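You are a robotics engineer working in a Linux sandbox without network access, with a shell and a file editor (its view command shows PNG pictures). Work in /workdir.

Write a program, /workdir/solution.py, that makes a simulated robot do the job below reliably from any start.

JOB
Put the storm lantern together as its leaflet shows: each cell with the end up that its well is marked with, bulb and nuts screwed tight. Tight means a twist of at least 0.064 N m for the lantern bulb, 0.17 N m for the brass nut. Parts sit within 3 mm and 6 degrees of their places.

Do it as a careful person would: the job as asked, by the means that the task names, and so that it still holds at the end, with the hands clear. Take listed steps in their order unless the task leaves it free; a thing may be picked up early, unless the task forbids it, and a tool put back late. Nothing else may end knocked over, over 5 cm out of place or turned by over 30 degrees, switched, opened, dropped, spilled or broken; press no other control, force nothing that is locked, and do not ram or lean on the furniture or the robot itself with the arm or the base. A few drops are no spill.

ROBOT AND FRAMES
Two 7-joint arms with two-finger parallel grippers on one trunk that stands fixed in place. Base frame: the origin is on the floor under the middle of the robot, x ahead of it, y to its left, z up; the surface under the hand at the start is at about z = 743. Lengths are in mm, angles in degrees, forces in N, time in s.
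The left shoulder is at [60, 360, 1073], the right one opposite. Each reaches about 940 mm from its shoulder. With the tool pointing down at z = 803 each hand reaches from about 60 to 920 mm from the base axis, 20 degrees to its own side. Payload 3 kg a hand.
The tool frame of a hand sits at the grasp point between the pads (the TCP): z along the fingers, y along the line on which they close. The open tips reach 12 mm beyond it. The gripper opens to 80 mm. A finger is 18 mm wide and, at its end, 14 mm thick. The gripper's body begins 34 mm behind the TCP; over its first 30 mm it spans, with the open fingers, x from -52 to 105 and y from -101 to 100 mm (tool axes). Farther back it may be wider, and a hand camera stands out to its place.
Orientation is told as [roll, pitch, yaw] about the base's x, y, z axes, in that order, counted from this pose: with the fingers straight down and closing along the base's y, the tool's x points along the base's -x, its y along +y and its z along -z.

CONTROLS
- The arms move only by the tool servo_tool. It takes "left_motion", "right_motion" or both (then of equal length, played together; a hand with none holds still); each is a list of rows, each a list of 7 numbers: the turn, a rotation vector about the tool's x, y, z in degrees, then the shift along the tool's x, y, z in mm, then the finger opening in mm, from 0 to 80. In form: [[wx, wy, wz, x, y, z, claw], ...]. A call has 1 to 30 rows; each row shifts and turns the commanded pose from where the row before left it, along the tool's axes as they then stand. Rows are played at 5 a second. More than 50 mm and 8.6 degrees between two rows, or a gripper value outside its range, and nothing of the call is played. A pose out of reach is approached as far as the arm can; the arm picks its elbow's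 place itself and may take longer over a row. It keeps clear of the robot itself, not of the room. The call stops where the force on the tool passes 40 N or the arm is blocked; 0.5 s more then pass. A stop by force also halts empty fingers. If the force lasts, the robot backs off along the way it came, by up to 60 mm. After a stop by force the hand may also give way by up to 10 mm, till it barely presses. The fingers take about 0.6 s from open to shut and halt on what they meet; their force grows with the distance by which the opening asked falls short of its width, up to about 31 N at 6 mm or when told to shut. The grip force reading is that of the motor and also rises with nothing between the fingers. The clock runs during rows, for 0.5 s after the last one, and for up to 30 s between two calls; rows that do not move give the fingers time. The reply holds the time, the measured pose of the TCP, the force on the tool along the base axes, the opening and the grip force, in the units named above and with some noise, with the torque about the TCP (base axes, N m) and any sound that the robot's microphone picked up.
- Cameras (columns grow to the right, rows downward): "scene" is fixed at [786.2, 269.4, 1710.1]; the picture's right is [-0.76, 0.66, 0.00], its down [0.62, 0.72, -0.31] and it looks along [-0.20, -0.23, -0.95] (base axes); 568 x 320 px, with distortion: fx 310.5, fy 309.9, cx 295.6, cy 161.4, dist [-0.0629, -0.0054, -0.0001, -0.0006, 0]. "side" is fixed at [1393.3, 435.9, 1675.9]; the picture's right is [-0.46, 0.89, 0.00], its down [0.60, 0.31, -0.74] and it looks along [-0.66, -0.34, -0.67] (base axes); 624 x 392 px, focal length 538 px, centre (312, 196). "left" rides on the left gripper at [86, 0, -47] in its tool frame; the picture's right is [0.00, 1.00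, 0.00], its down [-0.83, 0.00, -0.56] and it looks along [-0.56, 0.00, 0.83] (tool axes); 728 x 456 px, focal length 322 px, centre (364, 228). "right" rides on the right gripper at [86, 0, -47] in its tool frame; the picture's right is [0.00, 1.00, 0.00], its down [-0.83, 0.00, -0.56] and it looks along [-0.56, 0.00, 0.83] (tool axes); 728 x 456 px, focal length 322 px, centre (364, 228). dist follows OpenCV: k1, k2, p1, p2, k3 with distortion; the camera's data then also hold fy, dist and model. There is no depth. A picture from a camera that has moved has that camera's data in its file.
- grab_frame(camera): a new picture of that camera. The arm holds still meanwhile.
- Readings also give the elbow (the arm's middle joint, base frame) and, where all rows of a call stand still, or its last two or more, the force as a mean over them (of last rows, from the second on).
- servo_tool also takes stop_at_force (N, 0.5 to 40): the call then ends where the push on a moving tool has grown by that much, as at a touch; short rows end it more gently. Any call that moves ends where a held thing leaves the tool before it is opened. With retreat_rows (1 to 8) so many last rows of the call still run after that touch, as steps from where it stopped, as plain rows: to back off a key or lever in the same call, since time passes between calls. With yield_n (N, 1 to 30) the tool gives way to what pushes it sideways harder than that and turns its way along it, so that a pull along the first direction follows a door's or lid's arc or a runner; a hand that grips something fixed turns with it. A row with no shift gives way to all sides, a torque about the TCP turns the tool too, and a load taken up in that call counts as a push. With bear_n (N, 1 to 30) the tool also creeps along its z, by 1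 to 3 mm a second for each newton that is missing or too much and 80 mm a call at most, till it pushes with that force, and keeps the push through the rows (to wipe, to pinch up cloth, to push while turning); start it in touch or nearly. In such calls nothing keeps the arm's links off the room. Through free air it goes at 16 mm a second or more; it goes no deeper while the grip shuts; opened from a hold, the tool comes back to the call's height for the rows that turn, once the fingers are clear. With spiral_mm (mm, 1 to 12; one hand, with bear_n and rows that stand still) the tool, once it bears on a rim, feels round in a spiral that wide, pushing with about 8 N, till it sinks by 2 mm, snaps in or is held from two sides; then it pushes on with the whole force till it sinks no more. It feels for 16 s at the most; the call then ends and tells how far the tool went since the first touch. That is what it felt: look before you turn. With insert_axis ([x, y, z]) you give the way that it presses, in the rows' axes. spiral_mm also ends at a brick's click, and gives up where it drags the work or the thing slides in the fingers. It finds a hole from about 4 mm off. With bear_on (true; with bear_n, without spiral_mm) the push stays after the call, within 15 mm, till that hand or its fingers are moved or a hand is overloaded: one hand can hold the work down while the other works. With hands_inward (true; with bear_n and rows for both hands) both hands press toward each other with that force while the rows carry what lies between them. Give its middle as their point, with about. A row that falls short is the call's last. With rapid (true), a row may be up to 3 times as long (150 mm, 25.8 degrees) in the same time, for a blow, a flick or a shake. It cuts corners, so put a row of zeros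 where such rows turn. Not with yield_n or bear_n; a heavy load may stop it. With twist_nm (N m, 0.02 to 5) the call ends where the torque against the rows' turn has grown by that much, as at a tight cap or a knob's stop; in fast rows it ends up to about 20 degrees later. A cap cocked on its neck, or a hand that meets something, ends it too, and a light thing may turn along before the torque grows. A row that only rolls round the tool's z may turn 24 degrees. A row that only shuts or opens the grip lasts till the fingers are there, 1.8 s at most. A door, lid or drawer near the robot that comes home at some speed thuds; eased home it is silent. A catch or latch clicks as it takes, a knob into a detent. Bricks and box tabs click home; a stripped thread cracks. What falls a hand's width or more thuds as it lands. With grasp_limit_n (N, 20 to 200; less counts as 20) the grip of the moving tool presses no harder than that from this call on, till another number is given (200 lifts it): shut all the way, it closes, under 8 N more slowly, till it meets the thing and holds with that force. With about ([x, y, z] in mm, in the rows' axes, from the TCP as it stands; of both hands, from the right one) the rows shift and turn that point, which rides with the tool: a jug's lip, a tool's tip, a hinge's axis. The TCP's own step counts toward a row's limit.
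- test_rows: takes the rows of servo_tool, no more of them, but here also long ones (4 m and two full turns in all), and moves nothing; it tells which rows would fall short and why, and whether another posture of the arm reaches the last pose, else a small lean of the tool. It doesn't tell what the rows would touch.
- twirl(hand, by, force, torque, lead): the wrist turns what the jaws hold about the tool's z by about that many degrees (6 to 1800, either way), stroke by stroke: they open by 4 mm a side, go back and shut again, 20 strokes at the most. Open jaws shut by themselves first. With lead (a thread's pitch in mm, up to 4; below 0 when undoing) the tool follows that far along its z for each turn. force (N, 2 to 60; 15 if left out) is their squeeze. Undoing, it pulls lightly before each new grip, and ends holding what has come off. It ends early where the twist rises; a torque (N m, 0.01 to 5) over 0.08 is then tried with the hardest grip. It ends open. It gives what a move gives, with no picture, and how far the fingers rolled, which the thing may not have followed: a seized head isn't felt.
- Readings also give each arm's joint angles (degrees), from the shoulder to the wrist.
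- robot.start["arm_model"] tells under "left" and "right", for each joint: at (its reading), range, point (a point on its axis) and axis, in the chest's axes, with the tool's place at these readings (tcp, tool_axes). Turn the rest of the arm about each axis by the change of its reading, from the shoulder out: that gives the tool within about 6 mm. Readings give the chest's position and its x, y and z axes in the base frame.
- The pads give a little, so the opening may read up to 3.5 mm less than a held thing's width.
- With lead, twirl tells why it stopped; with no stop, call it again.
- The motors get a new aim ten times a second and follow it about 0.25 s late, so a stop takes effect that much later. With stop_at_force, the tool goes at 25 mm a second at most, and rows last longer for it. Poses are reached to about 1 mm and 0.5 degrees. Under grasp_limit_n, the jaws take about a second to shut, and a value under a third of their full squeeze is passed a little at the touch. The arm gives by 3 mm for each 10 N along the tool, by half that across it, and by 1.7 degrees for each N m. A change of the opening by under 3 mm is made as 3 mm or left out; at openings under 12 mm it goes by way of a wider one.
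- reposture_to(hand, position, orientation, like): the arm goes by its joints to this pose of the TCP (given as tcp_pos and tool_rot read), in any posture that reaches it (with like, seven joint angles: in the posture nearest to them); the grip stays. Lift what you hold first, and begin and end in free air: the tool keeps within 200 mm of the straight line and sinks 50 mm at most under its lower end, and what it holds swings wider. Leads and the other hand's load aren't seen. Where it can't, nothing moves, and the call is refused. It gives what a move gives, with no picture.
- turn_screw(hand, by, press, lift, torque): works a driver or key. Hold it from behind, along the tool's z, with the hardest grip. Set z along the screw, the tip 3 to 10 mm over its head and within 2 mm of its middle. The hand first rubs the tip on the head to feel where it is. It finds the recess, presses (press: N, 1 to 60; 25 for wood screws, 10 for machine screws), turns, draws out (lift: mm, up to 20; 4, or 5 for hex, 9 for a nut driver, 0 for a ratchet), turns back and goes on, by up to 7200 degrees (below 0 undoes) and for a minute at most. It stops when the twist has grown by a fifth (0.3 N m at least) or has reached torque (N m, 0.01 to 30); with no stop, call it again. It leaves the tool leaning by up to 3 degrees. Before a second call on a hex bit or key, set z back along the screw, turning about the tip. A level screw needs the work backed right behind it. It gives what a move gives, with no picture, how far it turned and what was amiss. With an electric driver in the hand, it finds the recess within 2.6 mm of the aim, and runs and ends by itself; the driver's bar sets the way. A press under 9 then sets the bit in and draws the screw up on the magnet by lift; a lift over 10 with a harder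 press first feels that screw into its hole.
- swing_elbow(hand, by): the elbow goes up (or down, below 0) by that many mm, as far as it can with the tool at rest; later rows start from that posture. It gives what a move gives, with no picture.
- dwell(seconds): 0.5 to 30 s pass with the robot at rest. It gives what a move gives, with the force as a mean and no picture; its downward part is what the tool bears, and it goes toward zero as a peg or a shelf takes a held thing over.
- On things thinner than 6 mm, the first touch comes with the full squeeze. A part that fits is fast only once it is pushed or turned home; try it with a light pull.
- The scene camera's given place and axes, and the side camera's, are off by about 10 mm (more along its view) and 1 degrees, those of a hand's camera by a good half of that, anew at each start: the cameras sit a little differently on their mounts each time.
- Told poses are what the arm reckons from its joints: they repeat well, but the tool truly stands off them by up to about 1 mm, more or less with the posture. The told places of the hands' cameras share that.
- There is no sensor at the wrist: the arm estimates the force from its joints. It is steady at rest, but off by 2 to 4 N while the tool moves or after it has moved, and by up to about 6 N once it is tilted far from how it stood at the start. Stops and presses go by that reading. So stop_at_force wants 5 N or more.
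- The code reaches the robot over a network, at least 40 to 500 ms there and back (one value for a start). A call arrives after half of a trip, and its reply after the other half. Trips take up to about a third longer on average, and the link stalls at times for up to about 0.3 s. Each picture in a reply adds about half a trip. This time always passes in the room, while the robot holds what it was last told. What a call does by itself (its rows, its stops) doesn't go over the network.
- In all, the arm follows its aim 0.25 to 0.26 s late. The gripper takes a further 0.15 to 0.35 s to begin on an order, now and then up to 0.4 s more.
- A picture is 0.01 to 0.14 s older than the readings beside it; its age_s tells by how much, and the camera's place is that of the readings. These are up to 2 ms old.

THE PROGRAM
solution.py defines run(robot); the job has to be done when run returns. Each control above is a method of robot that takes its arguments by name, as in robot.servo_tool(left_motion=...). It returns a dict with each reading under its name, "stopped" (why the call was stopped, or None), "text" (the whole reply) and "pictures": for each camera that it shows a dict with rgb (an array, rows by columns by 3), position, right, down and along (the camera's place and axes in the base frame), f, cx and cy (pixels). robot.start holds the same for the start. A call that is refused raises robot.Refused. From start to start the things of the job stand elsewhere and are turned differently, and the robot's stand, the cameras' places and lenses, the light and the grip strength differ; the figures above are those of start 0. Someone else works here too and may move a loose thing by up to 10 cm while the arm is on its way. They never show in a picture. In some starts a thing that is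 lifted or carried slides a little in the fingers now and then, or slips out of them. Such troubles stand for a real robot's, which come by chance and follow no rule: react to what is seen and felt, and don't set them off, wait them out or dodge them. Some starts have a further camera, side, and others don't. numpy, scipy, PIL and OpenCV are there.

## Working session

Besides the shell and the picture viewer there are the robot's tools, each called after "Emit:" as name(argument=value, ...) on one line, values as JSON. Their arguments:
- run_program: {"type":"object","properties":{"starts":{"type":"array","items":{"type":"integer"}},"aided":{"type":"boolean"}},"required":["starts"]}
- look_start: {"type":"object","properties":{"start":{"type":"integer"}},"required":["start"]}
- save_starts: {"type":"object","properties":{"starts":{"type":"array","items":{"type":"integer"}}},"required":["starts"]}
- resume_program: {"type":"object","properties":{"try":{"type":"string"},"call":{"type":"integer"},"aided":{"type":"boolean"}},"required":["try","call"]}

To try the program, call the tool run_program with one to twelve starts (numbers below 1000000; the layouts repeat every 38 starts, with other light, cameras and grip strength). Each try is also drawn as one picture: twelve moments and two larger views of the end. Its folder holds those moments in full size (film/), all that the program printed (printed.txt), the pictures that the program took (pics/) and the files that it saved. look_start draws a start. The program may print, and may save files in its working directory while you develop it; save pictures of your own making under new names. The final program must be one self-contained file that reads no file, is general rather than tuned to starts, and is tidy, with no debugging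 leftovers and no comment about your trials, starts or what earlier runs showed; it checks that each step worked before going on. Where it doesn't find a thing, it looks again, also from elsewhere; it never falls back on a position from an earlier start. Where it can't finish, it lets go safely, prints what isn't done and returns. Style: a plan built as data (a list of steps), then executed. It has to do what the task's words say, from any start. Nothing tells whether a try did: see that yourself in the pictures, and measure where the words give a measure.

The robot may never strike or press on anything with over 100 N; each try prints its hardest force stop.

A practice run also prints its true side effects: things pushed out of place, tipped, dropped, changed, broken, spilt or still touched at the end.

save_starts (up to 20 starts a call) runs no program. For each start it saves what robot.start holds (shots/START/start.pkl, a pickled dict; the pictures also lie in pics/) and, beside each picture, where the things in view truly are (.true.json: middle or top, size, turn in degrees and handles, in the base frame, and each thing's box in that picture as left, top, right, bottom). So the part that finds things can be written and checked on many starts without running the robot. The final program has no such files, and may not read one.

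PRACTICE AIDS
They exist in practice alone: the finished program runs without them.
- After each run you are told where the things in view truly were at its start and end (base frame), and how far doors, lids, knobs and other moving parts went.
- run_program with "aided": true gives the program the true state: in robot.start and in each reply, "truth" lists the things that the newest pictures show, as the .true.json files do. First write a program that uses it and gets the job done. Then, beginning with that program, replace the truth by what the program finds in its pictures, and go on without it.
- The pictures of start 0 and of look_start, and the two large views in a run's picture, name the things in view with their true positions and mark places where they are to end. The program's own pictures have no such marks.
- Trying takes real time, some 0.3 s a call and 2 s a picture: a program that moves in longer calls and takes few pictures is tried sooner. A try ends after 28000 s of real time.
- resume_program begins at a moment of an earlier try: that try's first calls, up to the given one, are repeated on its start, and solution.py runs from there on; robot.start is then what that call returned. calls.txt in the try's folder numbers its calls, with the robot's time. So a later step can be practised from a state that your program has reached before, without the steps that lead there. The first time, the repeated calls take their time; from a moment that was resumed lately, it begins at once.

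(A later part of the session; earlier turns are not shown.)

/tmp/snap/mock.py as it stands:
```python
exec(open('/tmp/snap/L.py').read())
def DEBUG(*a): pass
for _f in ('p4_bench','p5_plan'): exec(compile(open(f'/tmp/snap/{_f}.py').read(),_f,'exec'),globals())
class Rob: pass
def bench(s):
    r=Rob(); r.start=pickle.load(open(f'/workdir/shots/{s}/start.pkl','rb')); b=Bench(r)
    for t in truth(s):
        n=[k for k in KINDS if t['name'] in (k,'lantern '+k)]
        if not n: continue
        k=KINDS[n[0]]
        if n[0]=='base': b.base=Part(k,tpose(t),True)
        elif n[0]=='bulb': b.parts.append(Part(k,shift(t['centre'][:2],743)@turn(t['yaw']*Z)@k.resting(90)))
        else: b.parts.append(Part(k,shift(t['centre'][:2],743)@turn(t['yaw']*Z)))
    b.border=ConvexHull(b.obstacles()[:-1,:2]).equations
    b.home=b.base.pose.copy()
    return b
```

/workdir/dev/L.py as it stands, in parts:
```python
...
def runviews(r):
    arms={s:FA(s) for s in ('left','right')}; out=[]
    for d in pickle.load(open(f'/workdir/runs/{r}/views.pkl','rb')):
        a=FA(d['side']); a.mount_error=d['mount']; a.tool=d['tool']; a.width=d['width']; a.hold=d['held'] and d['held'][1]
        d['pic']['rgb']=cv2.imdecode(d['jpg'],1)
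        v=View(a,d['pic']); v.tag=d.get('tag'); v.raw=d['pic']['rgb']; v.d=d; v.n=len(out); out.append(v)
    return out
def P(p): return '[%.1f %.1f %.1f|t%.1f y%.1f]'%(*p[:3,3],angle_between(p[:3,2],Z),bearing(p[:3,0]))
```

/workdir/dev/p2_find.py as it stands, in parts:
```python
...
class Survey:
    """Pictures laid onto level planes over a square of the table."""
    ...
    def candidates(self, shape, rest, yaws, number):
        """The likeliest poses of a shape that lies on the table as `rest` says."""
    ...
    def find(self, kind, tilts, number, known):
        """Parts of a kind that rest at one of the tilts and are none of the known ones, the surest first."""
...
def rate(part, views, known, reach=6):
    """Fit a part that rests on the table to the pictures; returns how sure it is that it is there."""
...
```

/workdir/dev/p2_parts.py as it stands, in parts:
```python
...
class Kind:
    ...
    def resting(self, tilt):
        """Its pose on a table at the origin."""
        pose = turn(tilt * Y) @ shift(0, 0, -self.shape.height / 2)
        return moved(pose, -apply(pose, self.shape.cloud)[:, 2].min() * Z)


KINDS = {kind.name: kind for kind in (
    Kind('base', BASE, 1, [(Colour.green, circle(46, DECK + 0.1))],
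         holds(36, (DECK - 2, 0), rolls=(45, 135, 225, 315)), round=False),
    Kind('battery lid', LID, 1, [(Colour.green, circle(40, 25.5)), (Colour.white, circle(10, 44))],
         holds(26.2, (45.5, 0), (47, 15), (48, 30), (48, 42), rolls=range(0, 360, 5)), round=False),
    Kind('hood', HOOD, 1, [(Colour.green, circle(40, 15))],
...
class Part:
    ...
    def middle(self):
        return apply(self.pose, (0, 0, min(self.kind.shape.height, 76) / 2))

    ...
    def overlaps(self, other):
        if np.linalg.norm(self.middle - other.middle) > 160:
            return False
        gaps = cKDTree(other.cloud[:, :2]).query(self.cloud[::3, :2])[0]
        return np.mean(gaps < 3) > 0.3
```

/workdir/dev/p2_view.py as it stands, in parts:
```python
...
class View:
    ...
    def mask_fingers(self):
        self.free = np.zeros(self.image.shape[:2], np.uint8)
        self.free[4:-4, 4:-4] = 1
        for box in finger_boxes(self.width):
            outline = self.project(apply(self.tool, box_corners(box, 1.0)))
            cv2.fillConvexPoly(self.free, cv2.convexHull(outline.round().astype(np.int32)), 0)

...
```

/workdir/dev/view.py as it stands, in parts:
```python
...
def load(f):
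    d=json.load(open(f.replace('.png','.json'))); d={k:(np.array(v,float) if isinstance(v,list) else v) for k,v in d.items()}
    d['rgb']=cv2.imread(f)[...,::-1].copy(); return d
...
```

```bash
cd /workdir/dev; cat p7_job.py p8_run.py; cat res.py L.py /tmp/h.py
```

```text
# ---------------------------------------------------------------- the job

SEATED = 3.5        # most that a picture shows a seated part above its seat
PROBES = [np.zeros(3)] + [far * heading(angle + 33 * far) for far in (0.9, 1.8) for angle in range(0, 360, 60)]


class Job:
    """The actions that the plan's steps are made of."""

    def __init__(self, bench):
        self.bench, self.hands = bench, Hands(bench)

    def seat(self, place):
        return self.bench.base.pose @ place.seat

    def height(self, arm, place):
        """Of the held part above its seat."""
        if arm.width < arm.held_width - 4:
            raise Trouble(f'the {place.kind.name} has left the fingers')
        return arm.held.pose[2, 3] - self.seat(place)[2, 3]

    # -- getting there

    def approach(self, arm, place, hold, spin):
        """Come over the place from above, looking again and again at the lantern and at what the hand holds."""
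        bench, views = self.bench, []

        def tool(aside, rise):
            pose = moved(self.seat(place) @ turn(spin * Z), (place.entry + rise) * Z) @ inverse(arm.hold if arm.held else hold)
            options = [pose @ shift(0, share * aside, 0) for share in (1, 0.7, 0.4)]
            return next((option for option in options if arm.posture(moved(option, 15 * Z)) is not None), pose)
        bench.go_over(arm, tool(*place.looks[0]))
        bench.sight_lantern([arm.look()], arm.held)
        for aside, rise in place.looks:
            (arm.move if aside else arm.creep)(tool(aside, rise))
            views.append(arm.look())
            if arm.held:
                self.hands.regard(arm, views[-1])
            bench.sight_lantern(views, arm.held)
        arm.creep(tool(0, 3))

    def hand_for(self, place):
        """(arm, hold, width, spin, height to let go at) for the hand that gets at the place most easily."""
        hold, width = place.straight_holds()[0]
        options = [(self.hands.planner.seating(arm, hold, width, place), arm) for arm in self.bench.arms if not arm.held]
        seating, arm = min(options, key=lambda option: option[0] or (np.inf,))
        if not seating:
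            raise Trouble(f'no hand can get at the {place.kind.name}')
        return arm, hold, width, *seating[1:]

    def reach(self, place):
        """The arm whose open fingers are round the part in its place; one is brought there if none is."""
        for arm in self.bench.arms:
            if distance(arm.tool, self.seat(place) @ inverse(place.straight_holds()[0][0])) < 27:
                return arm
        arm, hold, width, spin, drop = self.hand_for(place)
        arm.grip(width + 9)
        self.approach(arm, place, hold, spin)
        arm.creep(moved(arm.aim, (drop - place.entry - 3) * Z))
        return arm

    def down_to(self, arm, place, rise, speed, force):
        """Feel the held part down to a height above its seat; returns the height that it gets to."""
        stopped = arm.follow([moved(arm.aim, (rise - self.height(arm, place)) * Z)], step=speed, stop_at_force=force)
        DEBUG('down', rise, stopped and stopped[:30], self.height(arm, place), arm.force)
        return self.height(arm, place)

    def enter(self, place):
        """Fetch a part and feel it into its guide; returns the arm and the height to let go at."""
        arm = self.hands.fetch(place)
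        seating = self.hands.planner.seating(arm, arm.hold, arm.width, place)
        if not seating:
            raise Trouble(f'the {place.kind.name} cannot be put in as it is held')
        _, spin, drop = seating
        self.approach(arm, place, arm.hold, spin)
        over = arm.aim
        for offset in PROBES:
            if offset.any():
                arm.move(at_height(arm.aim, over[2, 3]), moved(over, offset), step=3)
            if self.down_to(arm, place, place.entry - 7, 1.2, 6) < place.entry - 1.5:
                return arm, drop
        raise Trouble(f'the {place.kind.name} does not go in')

    def settle(self, part, place):
        place.part, part.pose, part.placed = part, self.seat(place), True

    def release(self, place):
        part = place.part
        place.part, place.turns, part.placed = None, 0.0, False
        return part

    def leave_in(self, arm, place):
        self.settle(arm.held, place)
        self.hands.let_go(arm, 8)

    # -- checking

    def rise_in_picture(self, view, place):
        """How far the picture shows the part above its seat; None if it does not show it there."""
        bench, seat, fits = self.bench, self.seat(place), []
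        others = [part.thing for part in bench.lantern() if part is not place.part]
        for rise in (0, 4, 8):
            pose = moved(seat, rise * Z)
            motion, score = fit([(place.kind.shape, pose)], [view], shift(pose[:3, 3]), (1, 1, 0.5, 0.3, 0.3, 3), others, 8)
            fits.append((score, (motion @ pose - seat)[2, 3]))
        score, rise = max(fits)
        DEBUG('inspect', place.kind.name, score, rise, colour_share(Part(place.kind, seat), [view], others))
        return rise if score > place.kind.least_score else None

    def rise_seen(self, arm, place):
        """Take the hand off and see, if need be from three sides, how far the part stands above where it should."""
        self.hands.withdraw(arm)
        sides = [arm.aim @ shift(0, aside, 0) for aside in (60, -60)]
        rises = []
        for pose in [arm.aim] + [pose for pose in sides if arm.posture(pose) is not None]:
            arm.move(pose)
            view = arm.look()
            self.bench.sight_lantern([view])
            rise = self.rise_in_picture(view, place)
            rises += [] if rise is None else [rise - place.unscrewed]
            if rises and rises[-1] < SEATED:
                break
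        return min(rises, default=None)

    def inspect(self, arm, place):
        rise = self.rise_seen(arm, place)
        if rise is None:
            raise Trouble(f'the {place.kind.name} does not show in its seat')
        if rise > SEATED:
            raise Trouble(f'the {place.kind.name} shows {rise:.0f} mm above its seat')

    def look_in(self, place):
        """Bring a free hand over the place, and see how far a part stands above its seat; None if none shows."""
        arm, hold, _, spin, _ = self.hand_for(place)
        arm.grip(OPEN)
        self.bench.go_over(arm, self.seat(place) @ turn(spin * Z) @ inverse(hold))
        return self.rise_seen(arm, place)

    def recover(self, place=None):
        """Get clear after trouble, and find out where the lantern and any part that has got away are now."""
        bench = self.bench
        lost = self.hands.back_off()
        if bench.lantern_lost:
            bench.seek_lantern()
        if place and place.part and self.look_in(place) is None:
            lost.append(self.release(place))
        for part in lost:
            over_seat = place and part.kind is place.kind and np.hypot(*(part.pose - self.seat(place))[:2, 3]) < 8
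            if over_seat and self.look_in(place) is not None:
                self.settle(part, place)
            else:
                bench.seek(part)

    def take_out(self, place):
        """Lift a part that has not gone home, so as to put it in anew."""
        arm = self.reach(place)
        self.hands.close_on(arm, place.part, place.straight_holds()[0][1])
        self.release(place)
        arm.creep(moved(arm.aim, (place.entry + 10) * Z))

    # -- actions

    def bring_in_reach(self, _):
        """Fetch out what the lantern would hide, sliding the empty base aside if need be, and get the rods in reach."""
        bench, hands, planner = self.bench, self.hands, self.hands.planner
        hands.empty()
        for _ in range(10):
            part = next((part for part in bench.parts if part.kind.holds and planner.hidden(part)), None)
            if not part:
                break
            route = planner.shifting(part, lambda: distance(part.pose, bench.home) > 140 and not planner.hidden(part))
            slide = None if route else planner.slide_aside(part)
            DEBUG('hidden', part.kind.name, P(part.pose), route and P(route.lay), slide and P(slide[1]))
            if slide:
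                hands.slide_base(*slide)
            elif not route:
                break
            elif hands.pick(part, route.grasp):
                hands.put_down(route.grasp.arm, route.lay)
        slide = planner.slide_home()
        if slide:
            DEBUG('home', P(slide[1]))
            hands.slide_base(*slide)
            if distance(bench.base.pose, slide[1]) > 5:
                raise Trouble('the base has not come to where it should stand')

    def put_in(self, place):
        if place.part:
            if place.kind is KINDS['cell'] or (self.look_in(place) or 0) < SEATED:
                return
            self.take_out(place)
        arm, drop = self.enter(place)
        if self.height(arm, place) > drop + 6:
            self.down_to(arm, place, drop + 4, 4, 12)
        height = self.down_to(arm, place, drop or -6, 1.2, 26 if self.height(arm, place) > drop + 6 else 12)
        if height > drop + 3:
            raise Trouble(f'the {place.kind.name} sticks {height:.0f} mm above its seat')
        self.leave_in(arm, place)
        if place.kind is not KINDS['cell']:
            self.inspect(arm, place)

    def press_home(self, place):
        """Push a cell down with the shut fingers, which tells its height as well."""
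        self.put_in(place)
        arm = self.reach(place)
        top = place.part.cloud[:, 2].max() + FINGER_REACH
        arm.move(at_height(arm.aim, top + 30))
        arm.grip(0)
        arm.follow([at_height(arm.aim, top + 3)], step=4, stop_at_force=8)
        arm.follow([at_height(arm.aim, top - 8)], step=1.5, stop_at_force=28)
        rise = arm.tool[2, 3] - top
        DEBUG('press', rise, arm.force)
        if not -5 < rise < 3:
            raise Trouble(f'the cell is felt {rise:.0f} mm above its seat')
        self.inspect(arm, place)

    def start_thread(self, place):
        """Set a part on its thread: bear lightly on it, turn and waggle it till it has slid down to where that begins."""
        if place.part:
            return
        arm, _ = self.enter(place)
        seat = self.seat(place)
        forth = [seat @ turn(-angle * Z) @ inverse(seat) @ arm.aim for angle in range(5, 40, 5)]
        for waggle in (0, 0.3, 0.5, 0.7, 0.7):
            way = [moved(pose, waggle * heading(60 * k)) for k, pose in enumerate(forth[::-1] + forth)] if waggle else forth
            arm.follow([at_height(pose, arm.aim[2, 3]) for pose in way + forth[-1:]], swing=6, bear_n=5)
            height = self.height(arm, place)
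            DEBUG('run on', height, arm.force, arm.reply['stopped'])
            if height < place.thread.length + 1.8:
                break
        if height > place.thread.length + 6:
            raise Trouble(f'the {place.kind.name} does not get down to its thread')
        self.leave_in(arm, place)

    def stroke(self, arm, place, most, twist, swing):
        """Turn the part on by one stroke of the wrist; returns the angle at which the twist was reached, or None."""
        thread, seat = place.thread, self.seat(place)
        across = seat @ downward(180 if seat[:3, 0] @ arm.tool[:3, 0] > 0 else 0)
        start = moved(across @ turn(-thread.stroke / 2 * Z), (place.unscrewed + thread.grip) * Z)
        arm.move(arm.aim @ turn(turn_between(arm.aim, start)[2] * Z), start)
        by = min(most, thread.stroke, 73 * swing, arm.roll_room(arm.joints) - 8)
        width = place.straight_holds()[0][1]
        self.hands.shut_on(arm, place.kind, width)
        slack = arm.torque @ arm.tool[:3, 2]      # the stop counts from this reading, which is chance at rest
        end = start @ turn(by * Z)
        stopped = arm.follow([end], swing=swing, twist_nm=float(max(0.05, twist + slack)))
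        arm.aim = arm.aim if stopped else end
        rolled = turn_between(start, arm.tool)[2]
        place.turns += rolled / 360
        DEBUG('stroke', '%.0f %.0f%s lvl %.2f slack %.2f end %.2f turns %.2f' % (by, rolled, '*' if stopped else '', twist, slack, arm.torque @ arm.tool[:3, 2], place.turns), (inverse(seat) @ arm.tool)[:3, 3], arm.force, arm.width, TRUE(arm, place, swing < 8))
        self.bench.move_base(shift((arm.tool - end)[:2, 3], 0))     # the lantern creeps, and draws the hand along
        arm.grip(width + 8)
        if stopped and 'torque grew' not in stopped:
            raise Trouble(f'the {arm.side} arm {stopped}')
        return rolled if stopped else None

    def screw(self, place, goal):
        """Turn the part on till it has made so many turns or keeps stalling; returns the arm."""
        self.start_thread(place)
        arm, thread, stalls = self.reach(place), place.thread, 0
        while place.turns < goal - 0.03 and stalls < (2 if place.turns > thread.turns - 0.03 else 5):
            if stalls or place.turns > thread.turns - 0.55:
                stall = self.stroke(arm, place, 360 * (goal - place.turns), thread.limit, 1.5)
            else:
                stall = self.stroke(arm, place, 360 * (thread.turns - 0.5 - place.turns), thread.limit + 0.06, 8)
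            stalls = stalls + 1 if stall is not None and stall < 15 else 0
        if place.turns < thread.turns - 2:
            raise Trouble(f'the {place.kind.name} jams after {place.turns:.1f} turns')
        return arm

    def run_down(self, place):
        """Screw a nut down till it just touches: tightened alone, it would tip the hood."""
        self.inspect(self.screw(place, place.thread.turns), place)

    def tighten(self, place):
        """Turn well past the seat, where the pads slide on the part, and then feel that it bears the twist."""
        for _ in range(3):
            arm = self.screw(place, max(place.turns, place.thread.turns) + 0.65)
            if any(self.stroke(arm, place, 80, place.thread.torque, 1.5) is not None for _ in range(3)):
                self.inspect(arm, place)
                return
        raise Trouble(f'the {place.kind.name} does not come tight')


# ---------------------------------------------------------------- the plan

@dataclass
class Thread:
    pitch: float
    length: float       # from where it catches down to the seat
    torque: float       # the twist that has to be felt in the end; more than what counts as tight
    limit: float        # the twist at which any turning stops
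    stroke: float       # how far the hand can roll among the other parts
    grip: float         # height of the TCP above the part's underside while it is turned

    @property
    def turns(self):
        return self.length / self.pitch


@dataclass
class Place:
    """Where a part belongs, in the frame of the base, and how it gets there."""
    kind: Kind
    seat: np.ndarray
    entry: float                            # height above the seat at which the part meets its guide
    drops: tuple = (0,)                     # heights above the seat at which it may be let go
    looks: tuple = ((0, 45), (0, 8))        # where to aim from: aside along the tool's y, and above the entry
    thread: Thread = None
    part: Part = None                       # what has been put there
    turns: float = 0.0                      # how far that has been screwed

    @property
    def unscrewed(self):
        """How far a part on the thread still stands above its seat."""
        return max(0.0, self.thread.length - self.turns * self.thread.pitch) if self.thread else 0.0

    def straight_holds(self):
        """The holds with which an upright hand seats the part."""
        return [(hold, width) for hold, width in self.kind.holds if hold[2, 2] * self.seat[2, 2] < -0.99]


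@dataclass
class Step:
    title: str
    action: callable
    place: Place
    vital: bool = True      # whether the later steps rest on it
    done: bool = False


def build_plan(marks):
    """The leaflet's steps, with each cell turned as its well is marked."""
    ends = {1: ('plus', shift(0, 0, 7.2)), -1: ('minus', shift(0, 0, 68) @ turn(180 * X))}
    past_it = ((120, 40), (-120, 40), (0, 10))
    lid = Place(KINDS['battery lid'], shift(0, 0, DECK), ROD_TOP - DECK, looks=past_it)
    cone = Place(KINDS['reflector cone'], shift(0, 0, 73.8), 18, (0, 2, 4, 6))
    bulb = Place(KINDS['bulb'], shift(0, 0, 79.7), 12.3, thread=Thread(2.8, 8.1, 0.16, 0.19, 104, 48))
    globe = Place(KINDS['globe'], shift(0, 0, GLOBE_SEAT), 17, looks=((0, 70), (0, 8)))
    hood = Place(KINDS['hood'], shift(0, 0, HOOD_SEAT), 22, looks=past_it)
    first, second = (Place(KINDS['brass nut'], shift(x, 0, 154.5), 17.5, (6,), thread=Thread(1, 5.95, 0.19, 0.4, 128, 21))
                     for x in (ROD_X, -ROD_X))
    plan = [Step('bring everything within reach', Job.bring_in_reach, None, vital=False)]
    for mark, corner in sorted(zip(marks, CORNERS), reverse=True):
        end, seat = ends[mark]
        well = Place(KINDS['cell'], shift(np.multiply(corner, WELL_XY), 0) @ seat, 41, (2, 4, 6, 9, 12, 15, 18, 21, 24))
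        plan += [Step(f'put in a cell with its {end} end up', Job.put_in, well),
                 Step('press that cell home', Job.press_home, well)]
    return plan + [
        Step('put on the battery lid', Job.put_in, lid),
        Step('put on the reflector cone', Job.put_in, cone),
        Step('set the bulb in its socket', Job.start_thread, bulb),
        Step('screw the bulb tight', Job.tighten, bulb),
        Step('put on the globe', Job.put_in, globe),
        Step('put on the hood', Job.put_in, hood),
        Step('set the first nut on its rod', Job.start_thread, first),
        Step('run the first nut down', Job.run_down, first),
        Step('set the second nut on its rod', Job.start_thread, second),
        Step('run the second nut down', Job.run_down, second),
        Step('screw the second nut tight', Job.tighten, second, vital=False),
        Step('screw the first nut tight', Job.tighten, first, vital=False),
        Step('go over the second nut again', Job.tighten, second, vital=False)]


def attempt(robot, title, action, recover):
    """Try an action up to five times, getting clear in between; returns whether it worked."""
    for number in range(5):
        try:
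            if number:
                recover()
            action()
            return True
        except (Trouble, robot.Refused) as trouble:
            print(f'Trouble as I {title}: {trouble}.')
            DEBUG('TROUBLE', TRACE())
    return False


def run(robot):
    bench = Bench(robot)
    job = Job(bench)
    if attempt(robot, 'look over the table', bench.survey, job.recover):
        plan = build_plan(bench.marks)
        for step in plan:
            DEBUG('STEP', step.title, MARK(plan))
            step.done = attempt(robot, step.title, partial(step.action, job, step.place), partial(job.recover, step.place))
            if step.vital and not step.done:
                break
        left = [step.title for step in plan if not step.done]
    else:
        left = ['the whole job']
    attempt(robot, 'take the hands clear', job.hands.retire, job.hands.back_off)
    print('Not done: ' + '; '.join(left) + '.' if left else 'The lantern is put together.')

def RESUME(run,k):
    global build_plan
    f='/workdir/runs/%s/k%02d.pkl'%(run,k); d=_pk.load(open(f,'rb')); _K[0]=k; _N[0]=d['calls']; bp=build_plan
    def clean(p):
        q=p.copy(); q[:3,:3]=Rotation.from_matrix(p[:3,:3]).as_matrix(); return q
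    def survey(b):
        RESTORE(b,f)
        for p in [b.base,*b.parts]: p.pose=clean(p.pose)
    def plan(marks):
        pl=bp(marks)
        for s,(i,t) in zip(pl,d['places']):
            if i: s.place.part=_B[0].parts[i[0]]; s.place.turns=t
        return pl[k:]
    Bench.survey=survey; build_plan=plan
import sys,pickle,time; sys.path.insert(0,'/workdir'); sys.path.insert(0,'/workdir/dev')
from ds import *
from mont import mont
for _f in ('p0_head','p1_geom','p2_shapes','p2_parts','p2_view','p2_find','p3_arm'):
    exec(compile(open(f'/workdir/dev/{_f}.py').read(),_f,'exec'),globals())
np.set_printoptions(precision=2,suppress=True,linewidth=170)
class FA:
    def __init__(s,side): s.side=side; s.mount_error=np.zeros(6)
def loadviews(f):
    arms={s:FA(s) for s in ('left','right')}; out=[]
    for d in pickle.load(open(f,'rb')):
        a=arms[d['side']]; a.tool=d['tool']; a.width=d['width']
        v=View(a,d['pic']); v.tag=d.get('tag'); v.raw=d['pic']['rgb']; v.joints=d.get('joints'); v.d=d; out.append(v)
    return arms,out
def sno(f): return int(f.split('start')[1].split('/')[0])
def tpose(t):
    return shift(t['centre'][:2],t['foot_top_z'][0])@turn(t['yaw']*Z)
def draw(v,items,centre=None,half=100,scale=3,gamma=.7,others=()):
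    if centre is None: centre=apply(items[0][1],[0,0,min(items[0][0].height/2,40)])
    u=v.project(np.array([centre]))[0].round().astype(int)
    M=np.array([[scale,0,-(u[0]-half)*scale],[0,scale,-(u[1]-half)*scale]],float)
    im=cv2.warpAffine((255*(v.raw[...,::-1]/255.)**gamma).astype(np.uint8),M,(int(2*half*scale),)*2,flags=cv2.INTER_CUBIC)
    for sh,po in items:
        p,_=sh.edges(apply(inverse(po),v.camera[:3,3])); P=apply(po,p); P=P[v.shows(P,others)]
        for q in v.project(P)@M[:,:2].T+M[:,2]: cv2.circle(im,tuple((q*16).round().astype(int)),14,(0,0,255),-1,cv2.LINE_AA,4)
    return im
def calviews(f):
    arms,V=loadviews(f); C=pickle.load(open('/workdir/dev/cal.pkl','rb'))
    for s,a in arms.items(): a.mount_error,a.base=C[sno(f),s]
    for v in V: v.mask_fingers()
    return arms,V
def runviews(r):
    arms={s:FA(s) for s in ('left','right')}; out=[]
    for d in pickle.load(open(f'/workdir/runs/{r}/views.pkl','rb')):
        a=FA(d['side']); a.mount_error=d['mount']; a.tool=d['tool']; a.width=d['width']; a.hold=d['held'] and d['held'][1]
        d['pic']['rgb']=cv2.imdecode(d['jpg'],1)
        v=View(a,d['pic']); v.tag=d.get('tag'); v.raw=d['pic']['rgb']; v.d=d; v.n=len(out); out.append(v)
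    return out
def P(p): return '[%.1f %.1f %.1f|t%.1f y%.1f]'%(*p[:3,3],angle_between(p[:3,2],Z),bearing(p[:3,0]))
exec(open('/workdir/dev/L.py').read())
import os
if os.environ.get('NUT'):
    KINDS['brass nut'].shape=eval(os.environ['NUT'])
cases=[('040_start40','brass nut',(445,175),[[114,115],[116,117],[125],[126],[125,126],[132],[133],[282],[282,283]]),
('040_start40','brass nut',(486.7,164),[[110],[111],[110,111]]),
('040_start43','brass nut',(392,222),[[100,101],[190],[194,195],[196],[196,197]]),
('040_start45','brass nut',(686,221),[[118],[119],[118,119]]),('040_start45','brass nut',(540,107),[[103],[104],[103,104]]),
('038_start26','cell',(790,35),[[56],[57],[57,58],[59],[60],[62],[62,63],[69]])]
last=None
for run,k,xy,sets in cases:
    if run!=last: V=runviews(run); last=run
    K=KINDS[k]; print(run,k,xy)
    for ns in sets:
        views=[V[n] for n in ns]; out=[]; t=time.time()
        for tilt in K.tilts:
            c=[]
            for yaw in range(0,360,45 if tilt%180 else 360):
                for reach in (6,16): p=Part(K,shift(xy,TABLE)@turn(yaw*Z)@K.resting(tilt)); c.append((rate(p,views,[],reach),angle_between(p.pose[:3,2],Z)))
            out.append('%3d: %.2f t%3.0f'%(tilt,*max(c)))
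        print('  %-10s'%str(ns).replace(' ',''),' | '.join(out),'%.1fs'%(time.time()-t))
```

```bash
cat /tmp/h1.txt; echo ------; cat /tmp/h2.txt; cat /tmp/v2.py /tmp/z.py /tmp/z2.py; cat /workdir/dev/dry.py
```

```text
------
040_start40 brass nut (445, 175)
  [114,115]    0: 0.80 t  0 | 180: 0.78 t180 |  40: 0.72 t 40 |  75: 0.64 t 71 |  14: 0.83 t  3 1.1s
  [116,117]    0: 0.74 t  0 | 180: 0.86 t180 |  40: 0.65 t 32 |  75: 0.65 t 74 |  14: 0.74 t 12 1.0s
  [125]        0: 0.64 t  0 | 180: 0.88 t180 |  40: 0.64 t 44 |  75: 0.62 t 74 |  14: 0.65 t 14 0.9s
  [126]        0: 0.33 t  0 | 180: 0.72 t180 |  40: 0.47 t 44 |  75: 0.40 t 72 |  14: 0.60 t  9 0.9s
  [125,126]    0: 0.33 t  0 | 180: 0.72 t180 |  40: 0.47 t 44 |  75: 0.40 t 72 |  14: 0.60 t  9 0.9s
  [132]        0: 0.70 t  0 | 180: 0.88 t180 |  40: 0.71 t 46 |  75: 0.63 t 70 |  14: 0.72 t 12 0.9s
  [133]        0: 0.60 t  0 | 180: 0.72 t180 |  40: 0.53 t 48 |  75: 0.42 t 72 |  14: 0.58 t  2 0.9s
  [282]        0: 0.67 t  0 | 180: 0.81 t180 |  40: 0.62 t 34 |  75: 0.55 t 67 |  14: 0.64 t  5 0.9s
  [282,283]    0: 0.33 t  0 | 180: 0.65 t180 |  40: 0.44 t 50 |  75: 0.44 t 77 |  14: 0.41 t 22 0.9s
040_start40 brass nut (486.7, 164)
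  [110]        0: 0.81 t  0 | 180: 0.44 t180 |  40: 0.57 t 37 |  75: 0.56 t 70 |  14: 0.80 t  5 0.9s
  [111]        0: 0.78 t  0 | 180: 0.32 t180 |  40: 0.53 t 10 |  75: 0.49 t 80 |  14: 0.80 t  1 0.9s
  [110,111]    0: 0.78 t  0 | 180: 0.32 t180 |  40: 0.53 t 10 |  75: 0.49 t 80 |  14: 0.80 t  1 1.0s
040_start43 brass nut (392, 222)
  [100,101]    0: 0.59 t  0 | 180: 0.46 t180 |  40: 0.77 t 41 |  75: 0.57 t 74 |  14: 0.63 t 12 1.2s
  [190]        0: 0.47 t  0 | 180: 0.49 t180 |  40: 0.64 t 38 |  75: 0.60 t 76 |  14: 0.47 t 10 1.1s
  [194,195]    0: 0.56 t  0 | 180: 0.48 t180 |  40: 0.74 t 40 |  75: 0.66 t 81 |  14: 0.64 t 12 1.1s
  [196]        0: 0.54 t  0 | 180: 0.50 t180 |  40: 0.80 t 42 |  75: 0.64 t 55 |  14: 0.62 t 21 1.1s
  [196,197]    0: 0.41 t  0 | 180: 0.36 t180 |  40: 0.69 t 44 |  75: 0.59 t 47 |  14: 0.55 t 32 1.2s
040_start45 brass nut (686, 221)
  [118]        0: 0.49 t  0 | 180: 0.37 t180 |  40: 0.47 t 41 |  75: 0.51 t 74 |  14: 0.67 t 12 1.1s
  [119]        0: 0.48 t  0 | 180: 0.42 t180 |  40: 0.49 t 40 |  75: 0.52 t 72 |  14: 0.77 t 15 1.2s
  [118,119]    0: 0.48 t  0 | 180: 0.42 t180 |  40: 0.49 t 40 |  75: 0.52 t 72 |  14: 0.77 t 15 1.1s
040_start45 brass nut (540, 107)
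  [103]        0: 0.76 t  0 | 180: 0.47 t180 |  40: 0.60 t 48 |  75: 0.57 t 74 |  14: 0.75 t  7 1.2s
  [104]        0: 0.68 t  0 | 180: 0.31 t180 |  40: 0.46 t 46 |  75: 0.54 t 77 |  14: 0.73 t  1 1.1s
  [103,104]    0: 0.68 t  0 | 180: 0.31 t180 |  40: 0.46 t 46 |  75: 0.54 t 77 |  14: 0.73 t  1 1.1s
038_start26 cell (790, 35)
  [56]         0: 0.71 t  0 |  90: 0.36 t104 | 180: 0.18 t180 |  10: 0.85 t  8 0.9s
  [57]         0: 0.82 t  0 |  90: 0.24 t116 | 180: 0.29 t180 |  10: 0.91 t  8 0.9s
  [57,58]      0: 0.90 t  0 |  90: 0.21 t 98 | 180: 0.39 t180 |  10: 0.93 t  1 0.9s
  [59]         0: 0.66 t  0 |  90: 0.30 t102 | 180: 0.17 t180 |  10: 0.87 t  9 0.9s
  [60]         0: 0.80 t  0 |  90: 0.19 t103 | 180: 0.31 t180 |  10: 0.90 t  8 0.9s
  [62]         0: 0.85 t  0 |  90: 0.18 t103 | 180: 0.39 t180 |  10: 0.90 t  5 0.9s
  [62,63]      0: 0.95 t  0 |  90: 0.23 t 94 | 180: 0.52 t180 |  10: 0.94 t  4 0.9s
  [69]         0: 0.70 t  0 |  90: 0.29 t 92 | 180: 0.18 t180 |  10: 0.86 t  9 0.9s
exec(open('/workdir/dev/L.py').read())
V=runviews(sys.argv[1]); ims=[]
for n in map(int,sys.argv[2:]):
    v=V[n]; im=(255*(v.raw[...,::-1]/255.)**.8).astype(np.uint8).copy()
    things=[(KINDS[k].shape,p) for k,p,_ in v.d['parts']]
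    if v.d['held']: things.append((KINDS[v.d['held'][0]].shape,v.tool@v.d['held'][1]))
    for sh,po in things:
        p,_=sh.edges(apply(inverse(po),v.camera[:3,3])); Q=apply(po,p); Q=Q[v.shows(Q)]
        for q in v.project(Q)[::2]: cv2.circle(im,tuple((q*16).round().astype(int)),9,(0,0,255),-1,cv2.LINE_AA,4)
    cv2.putText(im,str(n),(5,20),0,.7,(255,255,0),2); ims.append(im)
if len(ims)%2: ims.append(ims[0]*0)
cv2.imwrite('/tmp/a.png',np.vstack([np.hstack(ims[i:i+2]) for i in range(0,len(ims),2)]))
exec(open('/workdir/dev/L.py').read())
V=runviews(sys.argv[1]); ims=[]
for n in map(int,sys.argv[2:]):
    v=V[n]; it=[(KINDS[v.d['held'][0]].shape,v.tool@v.d['held'][1])]
    a=draw(v,it,half=60,scale=3); b=draw(v,[],centre=apply(it[0][1],[0,0,it[0][0].height/2]),half=60,scale=3); ims.append(np.vstack([a,b]))
cv2.imwrite('/tmp/a.png',np.hstack(ims))
exec(open('/workdir/dev/L.py').read())
ims=[]
for spec in sys.argv[1:]:
    run,xy,ns=spec.split(':'); V=runviews(run); c=np.r_[[float(x) for x in xy.split(',')],751]
    row=[]
    for n in map(int,ns.split(',')):
        v=V[n]; h=int(26*322/np.linalg.norm(v.camera[:3,3]-c)); im=cv2.resize(draw(v,[],centre=c,half=h,scale=120/h),(240,240)); cv2.putText(im,str(n),(5,20),0,.6,(255,255,0),2); row.append(im)
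    ims.append(np.hstack(row+[row[0]*0]*(6-len(row))))
cv2.imwrite('/tmp/a.png',np.vstack(ims))
# dry run of the whole program on true layouts: perfect robot, perfect vision, collision bookkeeping
import sys; sys.path.insert(0,'/workdir'); sys.path.insert(0,'/workdir/dev')
exec(open('/workdir/dev/mock.py').read())
for _f in ('p6_hands','p7_job','p8_run'): exec(compile(open(f'/workdir/dev/{_f}.py').read(),_f,'exec'),globals())
import traceback
VERB=[0]
def DEBUG(*a):
    if VERB[0] or a[0] in('TROUBLE','short','refused','hidden','home'): print('  ',*[np.round(x,2) if isinstance(x,(float,np.ndarray,np.floating)) else x for x in a])
    if a[0]=='meeting': LOG.append(a[1].split('|')[0][1:].replace('.0','')+' '+a[1].split('|')[1].split()[0]+a[2].split('|')[1].split()[0])
    if a[0]=='route' and a[-1]: LOG.append('lay '+a[1])
def MARK(p): return ''
def TRUE(*a): return ''
def TRACE(): return ' < '.join('%s:%d'%(f.name,f.lineno) for f in traceback.extract_tb(sys.exc_info()[2])[::-1])
class Robot:
    class Refused(Exception): pass
    def __init__(s,start): s.start=start; s.t=0; s.n=0; s.worst=(99,''); s.hop=0
    def bind(s,b):
        s.b=b; s.pose={a.side:a.tool.copy() for a in b.arms}; s.q={a.side:a.joints.copy() for a in b.arms}; s.w={a.side:80. for a in b.arms}
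    def reply(s,stopped=None):
        r={'t':s.t,'stopped':stopped,'text':'chest axes'}; s.n+=1; s.t+=0.8
        for k in s.pose:
            r.update({k+'_tcp_pos':s.pose[k][:3,3].copy(),k+'_tool_rot':told_angles(s.pose[k]),k+'_joint angles':s.q[k],k+'_grip_width':s.w[k],k+'_contact_force':[0,0,0],k+'_wrist_torque':[0,0,0],k+'_finger_force':0})
        return r
    def dwell(s,seconds): return s.reply()
    def reposture_to(s,hand,position,orientation,like):
        a=[a for a in s.b.arms if a.side==hand][0]; q0=s.q[hand]; tr=[a.forward(q)[0] for q in np.linspace(q0,like,15)]
        off=max(segment_gap(tr[0][:3,3],tr[-1][:3,3]+1e-3,t[None,:3,3]) for t in tr)
        if np.abs(like-q0).max()>178 or off>190 or sag(tr)>47: raise s.Refused('off %.0f sag %.0f'%(off,sag(tr)))
        s.t+=max(np.abs(np.array(like)-q0).max()/42,distance(tr[0],tr[-1])/260)
        p=shift(position); p[:3,:3]=Rotation.from_euler('xyz',orientation,degrees=True).as_matrix()@FLIP; s.pose[hand]=p; s.q[hand]=np.array(like)
        return s.reply()
    def servo_tool(s,**k):
        side='left' if 'left_motion' in k else 'right'; a=[a for a in s.b.arms if a.side==side][0]; p=s.pose[side]; stopped=None; rows=k[side+'_motion']
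        fr=sys._getframe(); names={}
        while fr: names[fr.f_code.co_name]=fr.f_locals; fr=fr.f_back
        for i,r in enumerate(rows):
            pure=not any(r[:2]) and not any(r[3:6])
            assert np.linalg.norm(r[3:6])<=50 and np.linalg.norm(r[:3])<=(24 if pure else 8.6),r
            n=p@shift(r[3:6])@turn(r[:3]); s.t+=max(.2,np.linalg.norm(r[3:6])/25 if 'stop_at_force' in k else 0)
            if 'press_home' in names and 'stop_at_force' in k and 'top' in names['press_home'] and n[2,3]<names['press_home']['top']: stopped='force'; break
            if 'twist_nm' in k:
                pl=names['stroke']['place']
                if pl.turns+i*r[2]/360>pl.thread.turns+.05: stopped='torque grew'; break
            p=n
            if r[6]>0: s.w[side]=r[6]
            elif 'shut_on' in names: s.w[side]=names['shut_on']['width']
        if 'bear_n' in k: pl=names['start_thread']['place']; p=moved(p,(pl.thread.length-(p@a.hold)[2,3]+names['start_thread']['seat'][2,3])*Z)
        q=a.posture(p)
        if q is None: LOG.append('UNREACH '+' '.join(n for n in names if n in('approach','pick','stroke','pass_on','put_down','withdraw','rise','press_home','start_thread','enter')))
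        else: s.q[side]=q
        s.pose[side]=p
        return s.reply(stopped)
class NV:
    def __init__(s,a): s.arm=a; s.tool=a.tool
Arm.look=lambda s:NV(s)
Bench.sight_lantern=lambda s,v,l=None:None
Bench.confirm=lambda s,p,v:True
Hands.regard=lambda s,a,v:None
Job.rise_in_picture=lambda s,v,p:0.0
def fit(*a,**k): return np.eye(4),1.0
def calibrate(arm,base,views): LOG.append('cal%d'%(len(views)-5)); return base,1.0
def sight_base(*a): return TB[0].pose
_B0=Bench; TB=[None]
def dry(s,edit=None):
    global Bench,LOG
    LOG=[]; Bench=_B0; b=bench(s); r=Robot(b.robot.start); b.robot=r
    if edit: edit(b)
    for a in b.arms: a.robot=r
    r.bind(b); TB[0]=b.base; parts,border=b.parts,b.border
    def survey():
        b.base=None; b.parts=[]; b.border=_B0(r).border; w=b.sweep()
        for a in b.arms[::-1]: b.set_up_camera(a,w[a])
        b.parts=parts; b.border=border; b.marks=[1,-1,1,-1] if s%2 else [-1,1,-1,1]
    b.survey=survey; Bench=lambda r:b
    t=time.time(); print('start',s,end=' '); run(r); print('    t %.0f calls %d cpu %.0f'%(r.t,r.n,time.time()-t),LOG); Bench=_B0
    return b
if __name__=='__main__':
    for s in sys.argv[1:]:
        if s=='v': VERB[0]=1
        else: dry(int(s))
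```

```bash
cd /workdir; cat dev/ds.py dev/mock.py; python3 - <<'E'
import json,glob
for s in (26,12,16,31,5,7,25,27):
    f=glob.glob(f'shots/{s}/pics/*scene.true.json')
    if not f: print(s,'none'); continue
    d=json.load(open(f[0])); L=d if isinstance(d,list) else d.get('things',d)
    print(s,[(t['name'][-6:],[round(x) for x in t['centre']],t.get('tilt')) for t in L if ('cell' in t['name'] or 'nut' in t['name']) and (s==26 or t.get('tilt',0)>1 or t['centre'][2]<750)])
E
```

```text
import pickle,glob,json,numpy as np
def starts(): return sorted(glob.glob('/workdir/runs/00[78]_start*/views.pkl'),key=lambda f:int(f.split('start')[1].split('/')[0]))
def truth(s):
    T={}
    for f in glob.glob(f'/workdir/shots/{s%38}/pics/*.true.json'):
        for t in json.load(open(f))['things']: T[(t['name'],tuple(t['centre']))]=t
    return list(T.values())
exec(open('/workdir/dev/L.py').read())
def DEBUG(*a): pass
for _f in ('p4_bench','p5_plan'): exec(compile(open(f'/workdir/dev/{_f}.py').read(),_f,'exec'),globals())
class Rob: pass
def bench(s):
    r=Rob(); r.start=pickle.load(open(f'/workdir/shots/{s}/start.pkl','rb')); b=Bench(r)
    for t in truth(s):
        n=[k for k in KINDS if t['name'] in (k,'lantern '+k)]
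        if not n: continue
        k=KINDS[n[0]]
        if n[0]=='base': b.base=Part(k,tpose(t),True)
        elif n[0]=='bulb': b.parts.append(Part(k,shift(t['centre'][:2],743)@turn(t['yaw']*Z)@k.resting(90)))
        else: b.parts.append(Part(k,shift(t['centre'][:2],743)@turn(t['yaw']*Z)))
    b.border=ConvexHull(b.obstacles()[:-1,:2]).equations
    b.home=b.base.pose.copy()
    return b
26 [('n cell', [772, 161, 774], 0), ('n cell', [674, 154, 774], 0), ('n cell', [790, 35, 774], 0), ('n cell', [726, 3, 774], 0), ('ss nut', [311, 204, 751], 0), ('ss nut', [553, 159, 751], 0)]
12 [('n cell', [784, 180, 772], 9)]
16 [('n cell', [649, 223, 773], 10)]
31 [('n cell', [569, 172, 773], 11)]
5 [('ss nut', [392, 224, 751], 42)]
7 [('ss nut', [686, 221, 750], 15)]
25 [('ss nut', [568, 123, 749], 13)]
27 [('ss nut', [417, 222, 748], 0)]
```

```bash
cd /workdir/runs; grep -n -E "survey|search|verify|not confirmed|TROUBLE|route brass|pick look brass" 040_start43/log.txt | cut -c1-330 | head -50
```

```text
24:75 #19 survey [612.2 -52.6 742.8|t0.0 y3.6] [(' lid', 0.79, 3), ('hood', 0.81, 3), ('lobe', 0.7, 3), ('cell', 0.87, 3), ('cell', 0.87, 3), ('cell', 0.84, 3), ('cell', 0.82, 3), ('bulb', 0.92, 3), ('cone', 0.8, 3), (' nut', 0.87, 3), ('tand', 0.77, 3)]
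42:142 #35 TROUBLE the brass nut is not in sight @ search:1200 < survey:1110 < attempt:2082
66:226 #55 survey [612.3 -52.5 742.4|t0.1 y3.7] [(' lid', 0.76, 3), ('hood', 0.77, 3), ('lobe', 0.74, 3), ('cell', 0.87, 3), ('cell', 0.87, 3), ('cell', 0.86, 3), ('cell', 0.8, 3), ('bulb', 0.77, 3), ('cone', 0.79, 3), (' nut', 0.83, 3), ('tand', 0.83, 3)]
84:297 #71 TROUBLE the brass nut is not in sight @ search:1200 < survey:1110 < attempt:2082
108:380 #91 survey [612.4 -52.5 742.6|t0.0 y3.7] [(' lid', 0.79, 3), ('hood', 0.81, 3), ('lobe', 0.74, 3), ('cell', 0.86, 3), ('cell', 0.86, 3), ('cell', 0.84, 3), ('cell', 0.79, 3), ('bulb', 0.69, 3), ('cone', 0.79, 3), (' nut', 0.85, 3), ('tand', 0.82, 3)]
118:421 #99 search brass nut 440 [392.5 219.6 742.1|t0.0 y0.0] 0.49 3
122:435 #101 verify brass nut [391.0 218.9 742.1|t0.0 y0.0] 0.53 2
123:435 #101 survey [1, -1, 1, -1] [(' lid', '[786.2 -13.2 742.4|t0.3 y1.0]'), ('hood', '[413.7 -8.0 741.9|t0.1 y77.1]'), ('lobe', '[457.7 128.2 742.8|t0.0 y0.0]'), ('cell', '[825.5 91.3 744.1|t0.1 y-0.0]'), ('cell', '[740.4 104.6 744.1|t0.3 y0.0]'), ('cell', '[673.8 84.3 742.1|t0.1 y0.0]'), ('cell', '[792.2 -114.4 742.6|t0.1 y0
354:1276 #182 route brass nut left [599.6 214.6 743.1|t0.0 y0.0] 10.06 24.2 False False
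357:1287 #183 pick look brass nut [599.1 214.0 743.0|t0.0 y0.0] 0.84
358:1297 #184 pick look brass nut [599.2 213.9 743.1|t0.0 y-0.0] 0.75
391:1469 #189 route brass nut right [391.0 218.9 742.1|t0.0 y0.0] 17.84 24.2 False False
394:1481 #190 not confirmed brass nut [391.0 218.9 742.1|t0.0 y0.0] [390.7 218.7 742.1|t0.0 y0.0] 0.39
395:1481 #190 pick look brass nut [391.0 218.9 742.1|t0.0 y0.0] 0.39
400:1493 #193 search brass nut 230 [393.8 218.0 748.0|t41.7 y96.0] 0.74 1
403:1498 #195 verify brass nut [392.5 218.9 747.8|t41.8 y96.0] 0.79 2
404:1498 #195 route brass nut left [392.5 218.9 747.8|t41.8 y96.0] 41.83 24.2 False False
406:1502 #196 pick look brass nut [392.8 220.0 748.0|t43.7 y95.8] 0.9
407:1512 #197 pick look brass nut [393.3 218.6 748.0|t45.8 y95.7] 0.7
```

```bash
cd /workdir/runs; grep -n -E "regard|TROUBLE|route brass|pick look brass|closed brass|STEP" 040_start45/log.txt | cut -c1-260 | tail -42
```

```text
294:1015 #109 TROUBLE the lantern does not show where it stood @ sight_lantern:1145 < rise_seen:1832 < look_in:1851 < recover:1859 < attempt:2081
316:1110 #117 STEP set the second nut on its rod k17 call 647
317:1110 #117 route brass nut left [685.6 220.4 742.7|t0.0 y0.0] 7.38 24.2 False False
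319:1116 #118 pick look brass nut [685.7 220.5 742.6|t0.0 y-0.0] 0.53
320:1123 #119 pick look brass nut [685.5 220.9 742.0|t0.0 y-0.0] 0.58
321:1127 #119 closed brass nut 23.8 39.3 [-0.8 -0.2  1.2]
322:1129 #120 regard brass nut [-0.43 -0.04  0.73] [ 0.02  0.08 -0.01] 0.34
323:1129 #120 regard brass nut [-2.6   0.05  2.79] [ 0.93 -7.97  0.13] 0.46
326:1134 #122 regard brass nut [-0.46 -0.    0.27] [ 0.1  -0.88  0.03] 0.4
327:1134 #122 regard brass nut [-1.07  0.03  0.72] [ 0.43 -0.03  0.12] 0.41
328:1134 #122 TROUBLE it does not show how the brass nut sits in the fingers @ regard:1619 < approach:1752 < enter:1789 < start_thread:1935 < attempt:2082
331:1139 #124 regard brass nut [-0.14  0.04  0.11] [ 0.03 -1.53 -0.01] 0.4
332:1139 #124 regard brass nut [-2.    0.05  1.85] [-0.53 -1.76 -0.19] 0.47
334:1142 #125 regard brass nut [-0.29 -0.07  0.12] [ 0.02 -0.07  0.07] 0.48
342:1163 #125 TROUBLE the brass nut does not get down to its thread @ start_thread:1946 < attempt:2082
345:1171 #127 regard brass nut [-0.02 -0.01 -0.04] [ 0.03 -0.02  0.02] 0.46
347:1174 #128 regard brass nut [ 0.12 -0.   -0.05] [-0.08 -0.17 -0.03] 0.4
348:1174 #128 regard brass nut [ 0.01 -0.02 -0.69] [0.24 2.96 0.1 ] 0.33
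349:1174 #128 TROUBLE it does not show how the brass nut sits in the fingers @ regard:1619 < approach:1752 < enter:1789 < start_thread:1935 < attempt:2082
352:1180 #130 regard brass nut [ 0.26  0.04 -0.13] [-0.09 -1.14 -0.07] 0.49
354:1183 #131 regard brass nut [ 0.24  0.03 -0.07] [-0.07  0.08 -0.05] 0.44
355:1183 #131 regard brass nut [ 0.99  0.25 -0.78] [-0.2   0.13 -0.31] 0.48
363:1205 #131 TROUBLE the brass nut does not get down to its thread @ start_thread:1946 < attempt:2082
366:1213 #133 regard brass nut [ 0.15  0.24 -0.1 ] [-0.38 -0.96 -0.32] 0.46
368:1215 #134 regard brass nut [ 0.06 -0.06  0.12] [-0.06 -0.04  0.01] 0.45
369:1215 #134 regard brass nut [ 1.5  -0.63 -1.48] [0.49 0.32 0.65] 0.39
370:1215 #134 TROUBLE it does not show how the brass nut sits in the fingers @ regard:1619 < approach:1752 < enter:1789 < start_thread:1935 < attempt:2082
372:1231 #135 regard brass nut [-0.17  0.02  0.14] [-0.06  0.34 -0.04] 0.44
373:1231 #135 regard brass nut [-0.99 -0.63  0.32] [0.42 3.82 0.59] 0.39
374:1231 #135 TROUBLE it does not show how the brass nut sits in the fingers @ regard:1619 < put_down:1657 < empty:1705 < retire:1710 < attempt:2082
376:1249 #136 regard brass nut [-0.23 -0.11  0.18] [0.01 0.16 0.07] 0.45
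377:1249 #136 regard brass nut [-1.32 -0.27  0.15] [0.27 5.52 0.25] 0.32
378:1249 #136 TROUBLE it does not show how the brass nut sits in the fingers @ regard:1619 < put_down:1657 < empty:1705 < retire:1710 < attempt:2082
380:1267 #137 regard brass nut [-0.16 -0.05  0.21] [0.01 0.1  0.03] 0.43
381:1267 #137 regard brass nut [-1.07 -0.57  0.59] [0.51 2.8  0.55] 0.42
382:1267 #137 TROUBLE it does not show how the brass nut sits in the fingers @ regard:1619 < put_down:1657 < empty:1705 < retire:1710 < attempt:2082
384:1284 #138 regard brass nut [-0.19 -0.09  0.19] [0.04 0.45 0.08] 0.4
385:1284 #138 regard brass nut [-1.03 -0.55  0.46] [0.74 3.35 0.67] 0.36
386:1284 #138 TROUBLE it does not show how the brass nut sits in the fingers @ regard:1619 < put_down:1657 < empty:1705 < retire:1710 < attempt:2082
388:1302 #139 regard brass nut [-0.26 -0.07  0.31] [0.01 0.23 0.05] 0.45
389:1302 #139 regard brass nut [-1.31 -0.5   0.8 ] [0.54 2.77 0.53] 0.41
390:1302 #139 TROUBLE it does not show how the brass nut sits in the fingers @ regard:1619 < put_down:1657 < empty:1705 < retire:1710 < attempt:2082
```

```bash
cat > /tmp/n1.py <<'E'
exec(open('/workdir/dev/L.py').read())
V=runviews('040_start43')
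arms={}
for v in V[:36]:
    a=arms.setdefault(v.arm.side,v.arm); a.mount_error=[w for w in V[:36] if w.arm.side==v.arm.side][-1].d['mount']; v.arm=a; v.mask_fingers()
known=[Part(KINDS[k],p,pl) for k,p,pl in V[27].d['parts']]
K=KINDS['brass nut']
for n in (20,28,36):
    views=V[:n]; t=time.time(); S=Survey(views,(580,-40),440)
    for tilt in K.tilts:
        yaws=np.arange(0,360,12) if tilt%180 else [0]
        C=S.candidates(K.shape,K.resting(tilt),yaws,60)
        r=[i for i,c in enumerate(C) if np.hypot(*(Part(K,c).middle[:2]-(392,224)))<15]
        free=[i for i,c in enumerate(C) if not any(Part(K,c).overlaps(o) for o in known)]
        print(n,tilt,'rank',r,'free rank',[free.index(i) for i in r if i in free],[ (P(C[i]),round(rate(Part(K,C[i]),views,known),2)) for i in r])
    print([(P(p.pose),round(p.score,2),p.sights) for p in S.find(K,K.tilts,2,known)],time.time()-t)
E
cd /workdir/dev; python3 /tmp/n1.py
```

```text
20 0 rank [10, 57] free rank [5, 49] [('[388.0 232.0 743.0|t0.0 y0.0]', 0.6), ('[392.0 222.0 743.0|t0.0 y0.0]', 0.26)]
20 180 rank [7] free rank [2] [('[390.0 226.0 759.1|t180.0 y180.0]', 0.43)]
20 40 rank [] free rank [] []
20 75 rank [51] free rank [44] [('[382.9 227.2 753.0|t75.0 y-24.0]', 0.44)]
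20 14 rank [10] free rank [6] [('[393.6 225.1 744.8|t14.0 y-144.0]', 0.46)]
[('[387.3 232.4 742.6|t0.0 y0.0]', 0.6, 3)] 13.358973979949951
28 0 rank [14] free rank [8] [('[392.0 222.0 743.0|t0.0 y0.0]', 0.26)]
28 180 rank [7] free rank [0] [('[390.0 226.0 759.1|t180.0 y180.0]', 0.43)]
28 40 rank [] free rank [] []
28 75 rank [21] free rank [15] [('[394.1 224.7 753.0|t75.0 y-60.0]', 0.11)]
28 14 rank [6] free rank [1] [('[389.0 223.7 744.8|t14.0 y-60.0]', 0.3)]
[] 14.935720920562744
36 0 rank [21] free rank [13] [('[392.0 222.0 743.0|t0.0 y0.0]', 0.51)]
36 180 rank [7] free rank [0] [('[390.0 226.0 759.1|t180.0 y180.0]', 0.43)]
36 40 rank [] free rank [] []
36 75 rank [8] free rank [4] [('[394.1 224.7 753.0|t75.0 y-60.0]', 0.27)]
36 14 rank [6] free rank [2] [('[389.0 223.7 744.8|t14.0 y-60.0]', 0.49)]
[('[390.4 227.5 744.3|t18.4 y-60.0]', 0.49, 3)] 16.351617574691772
```

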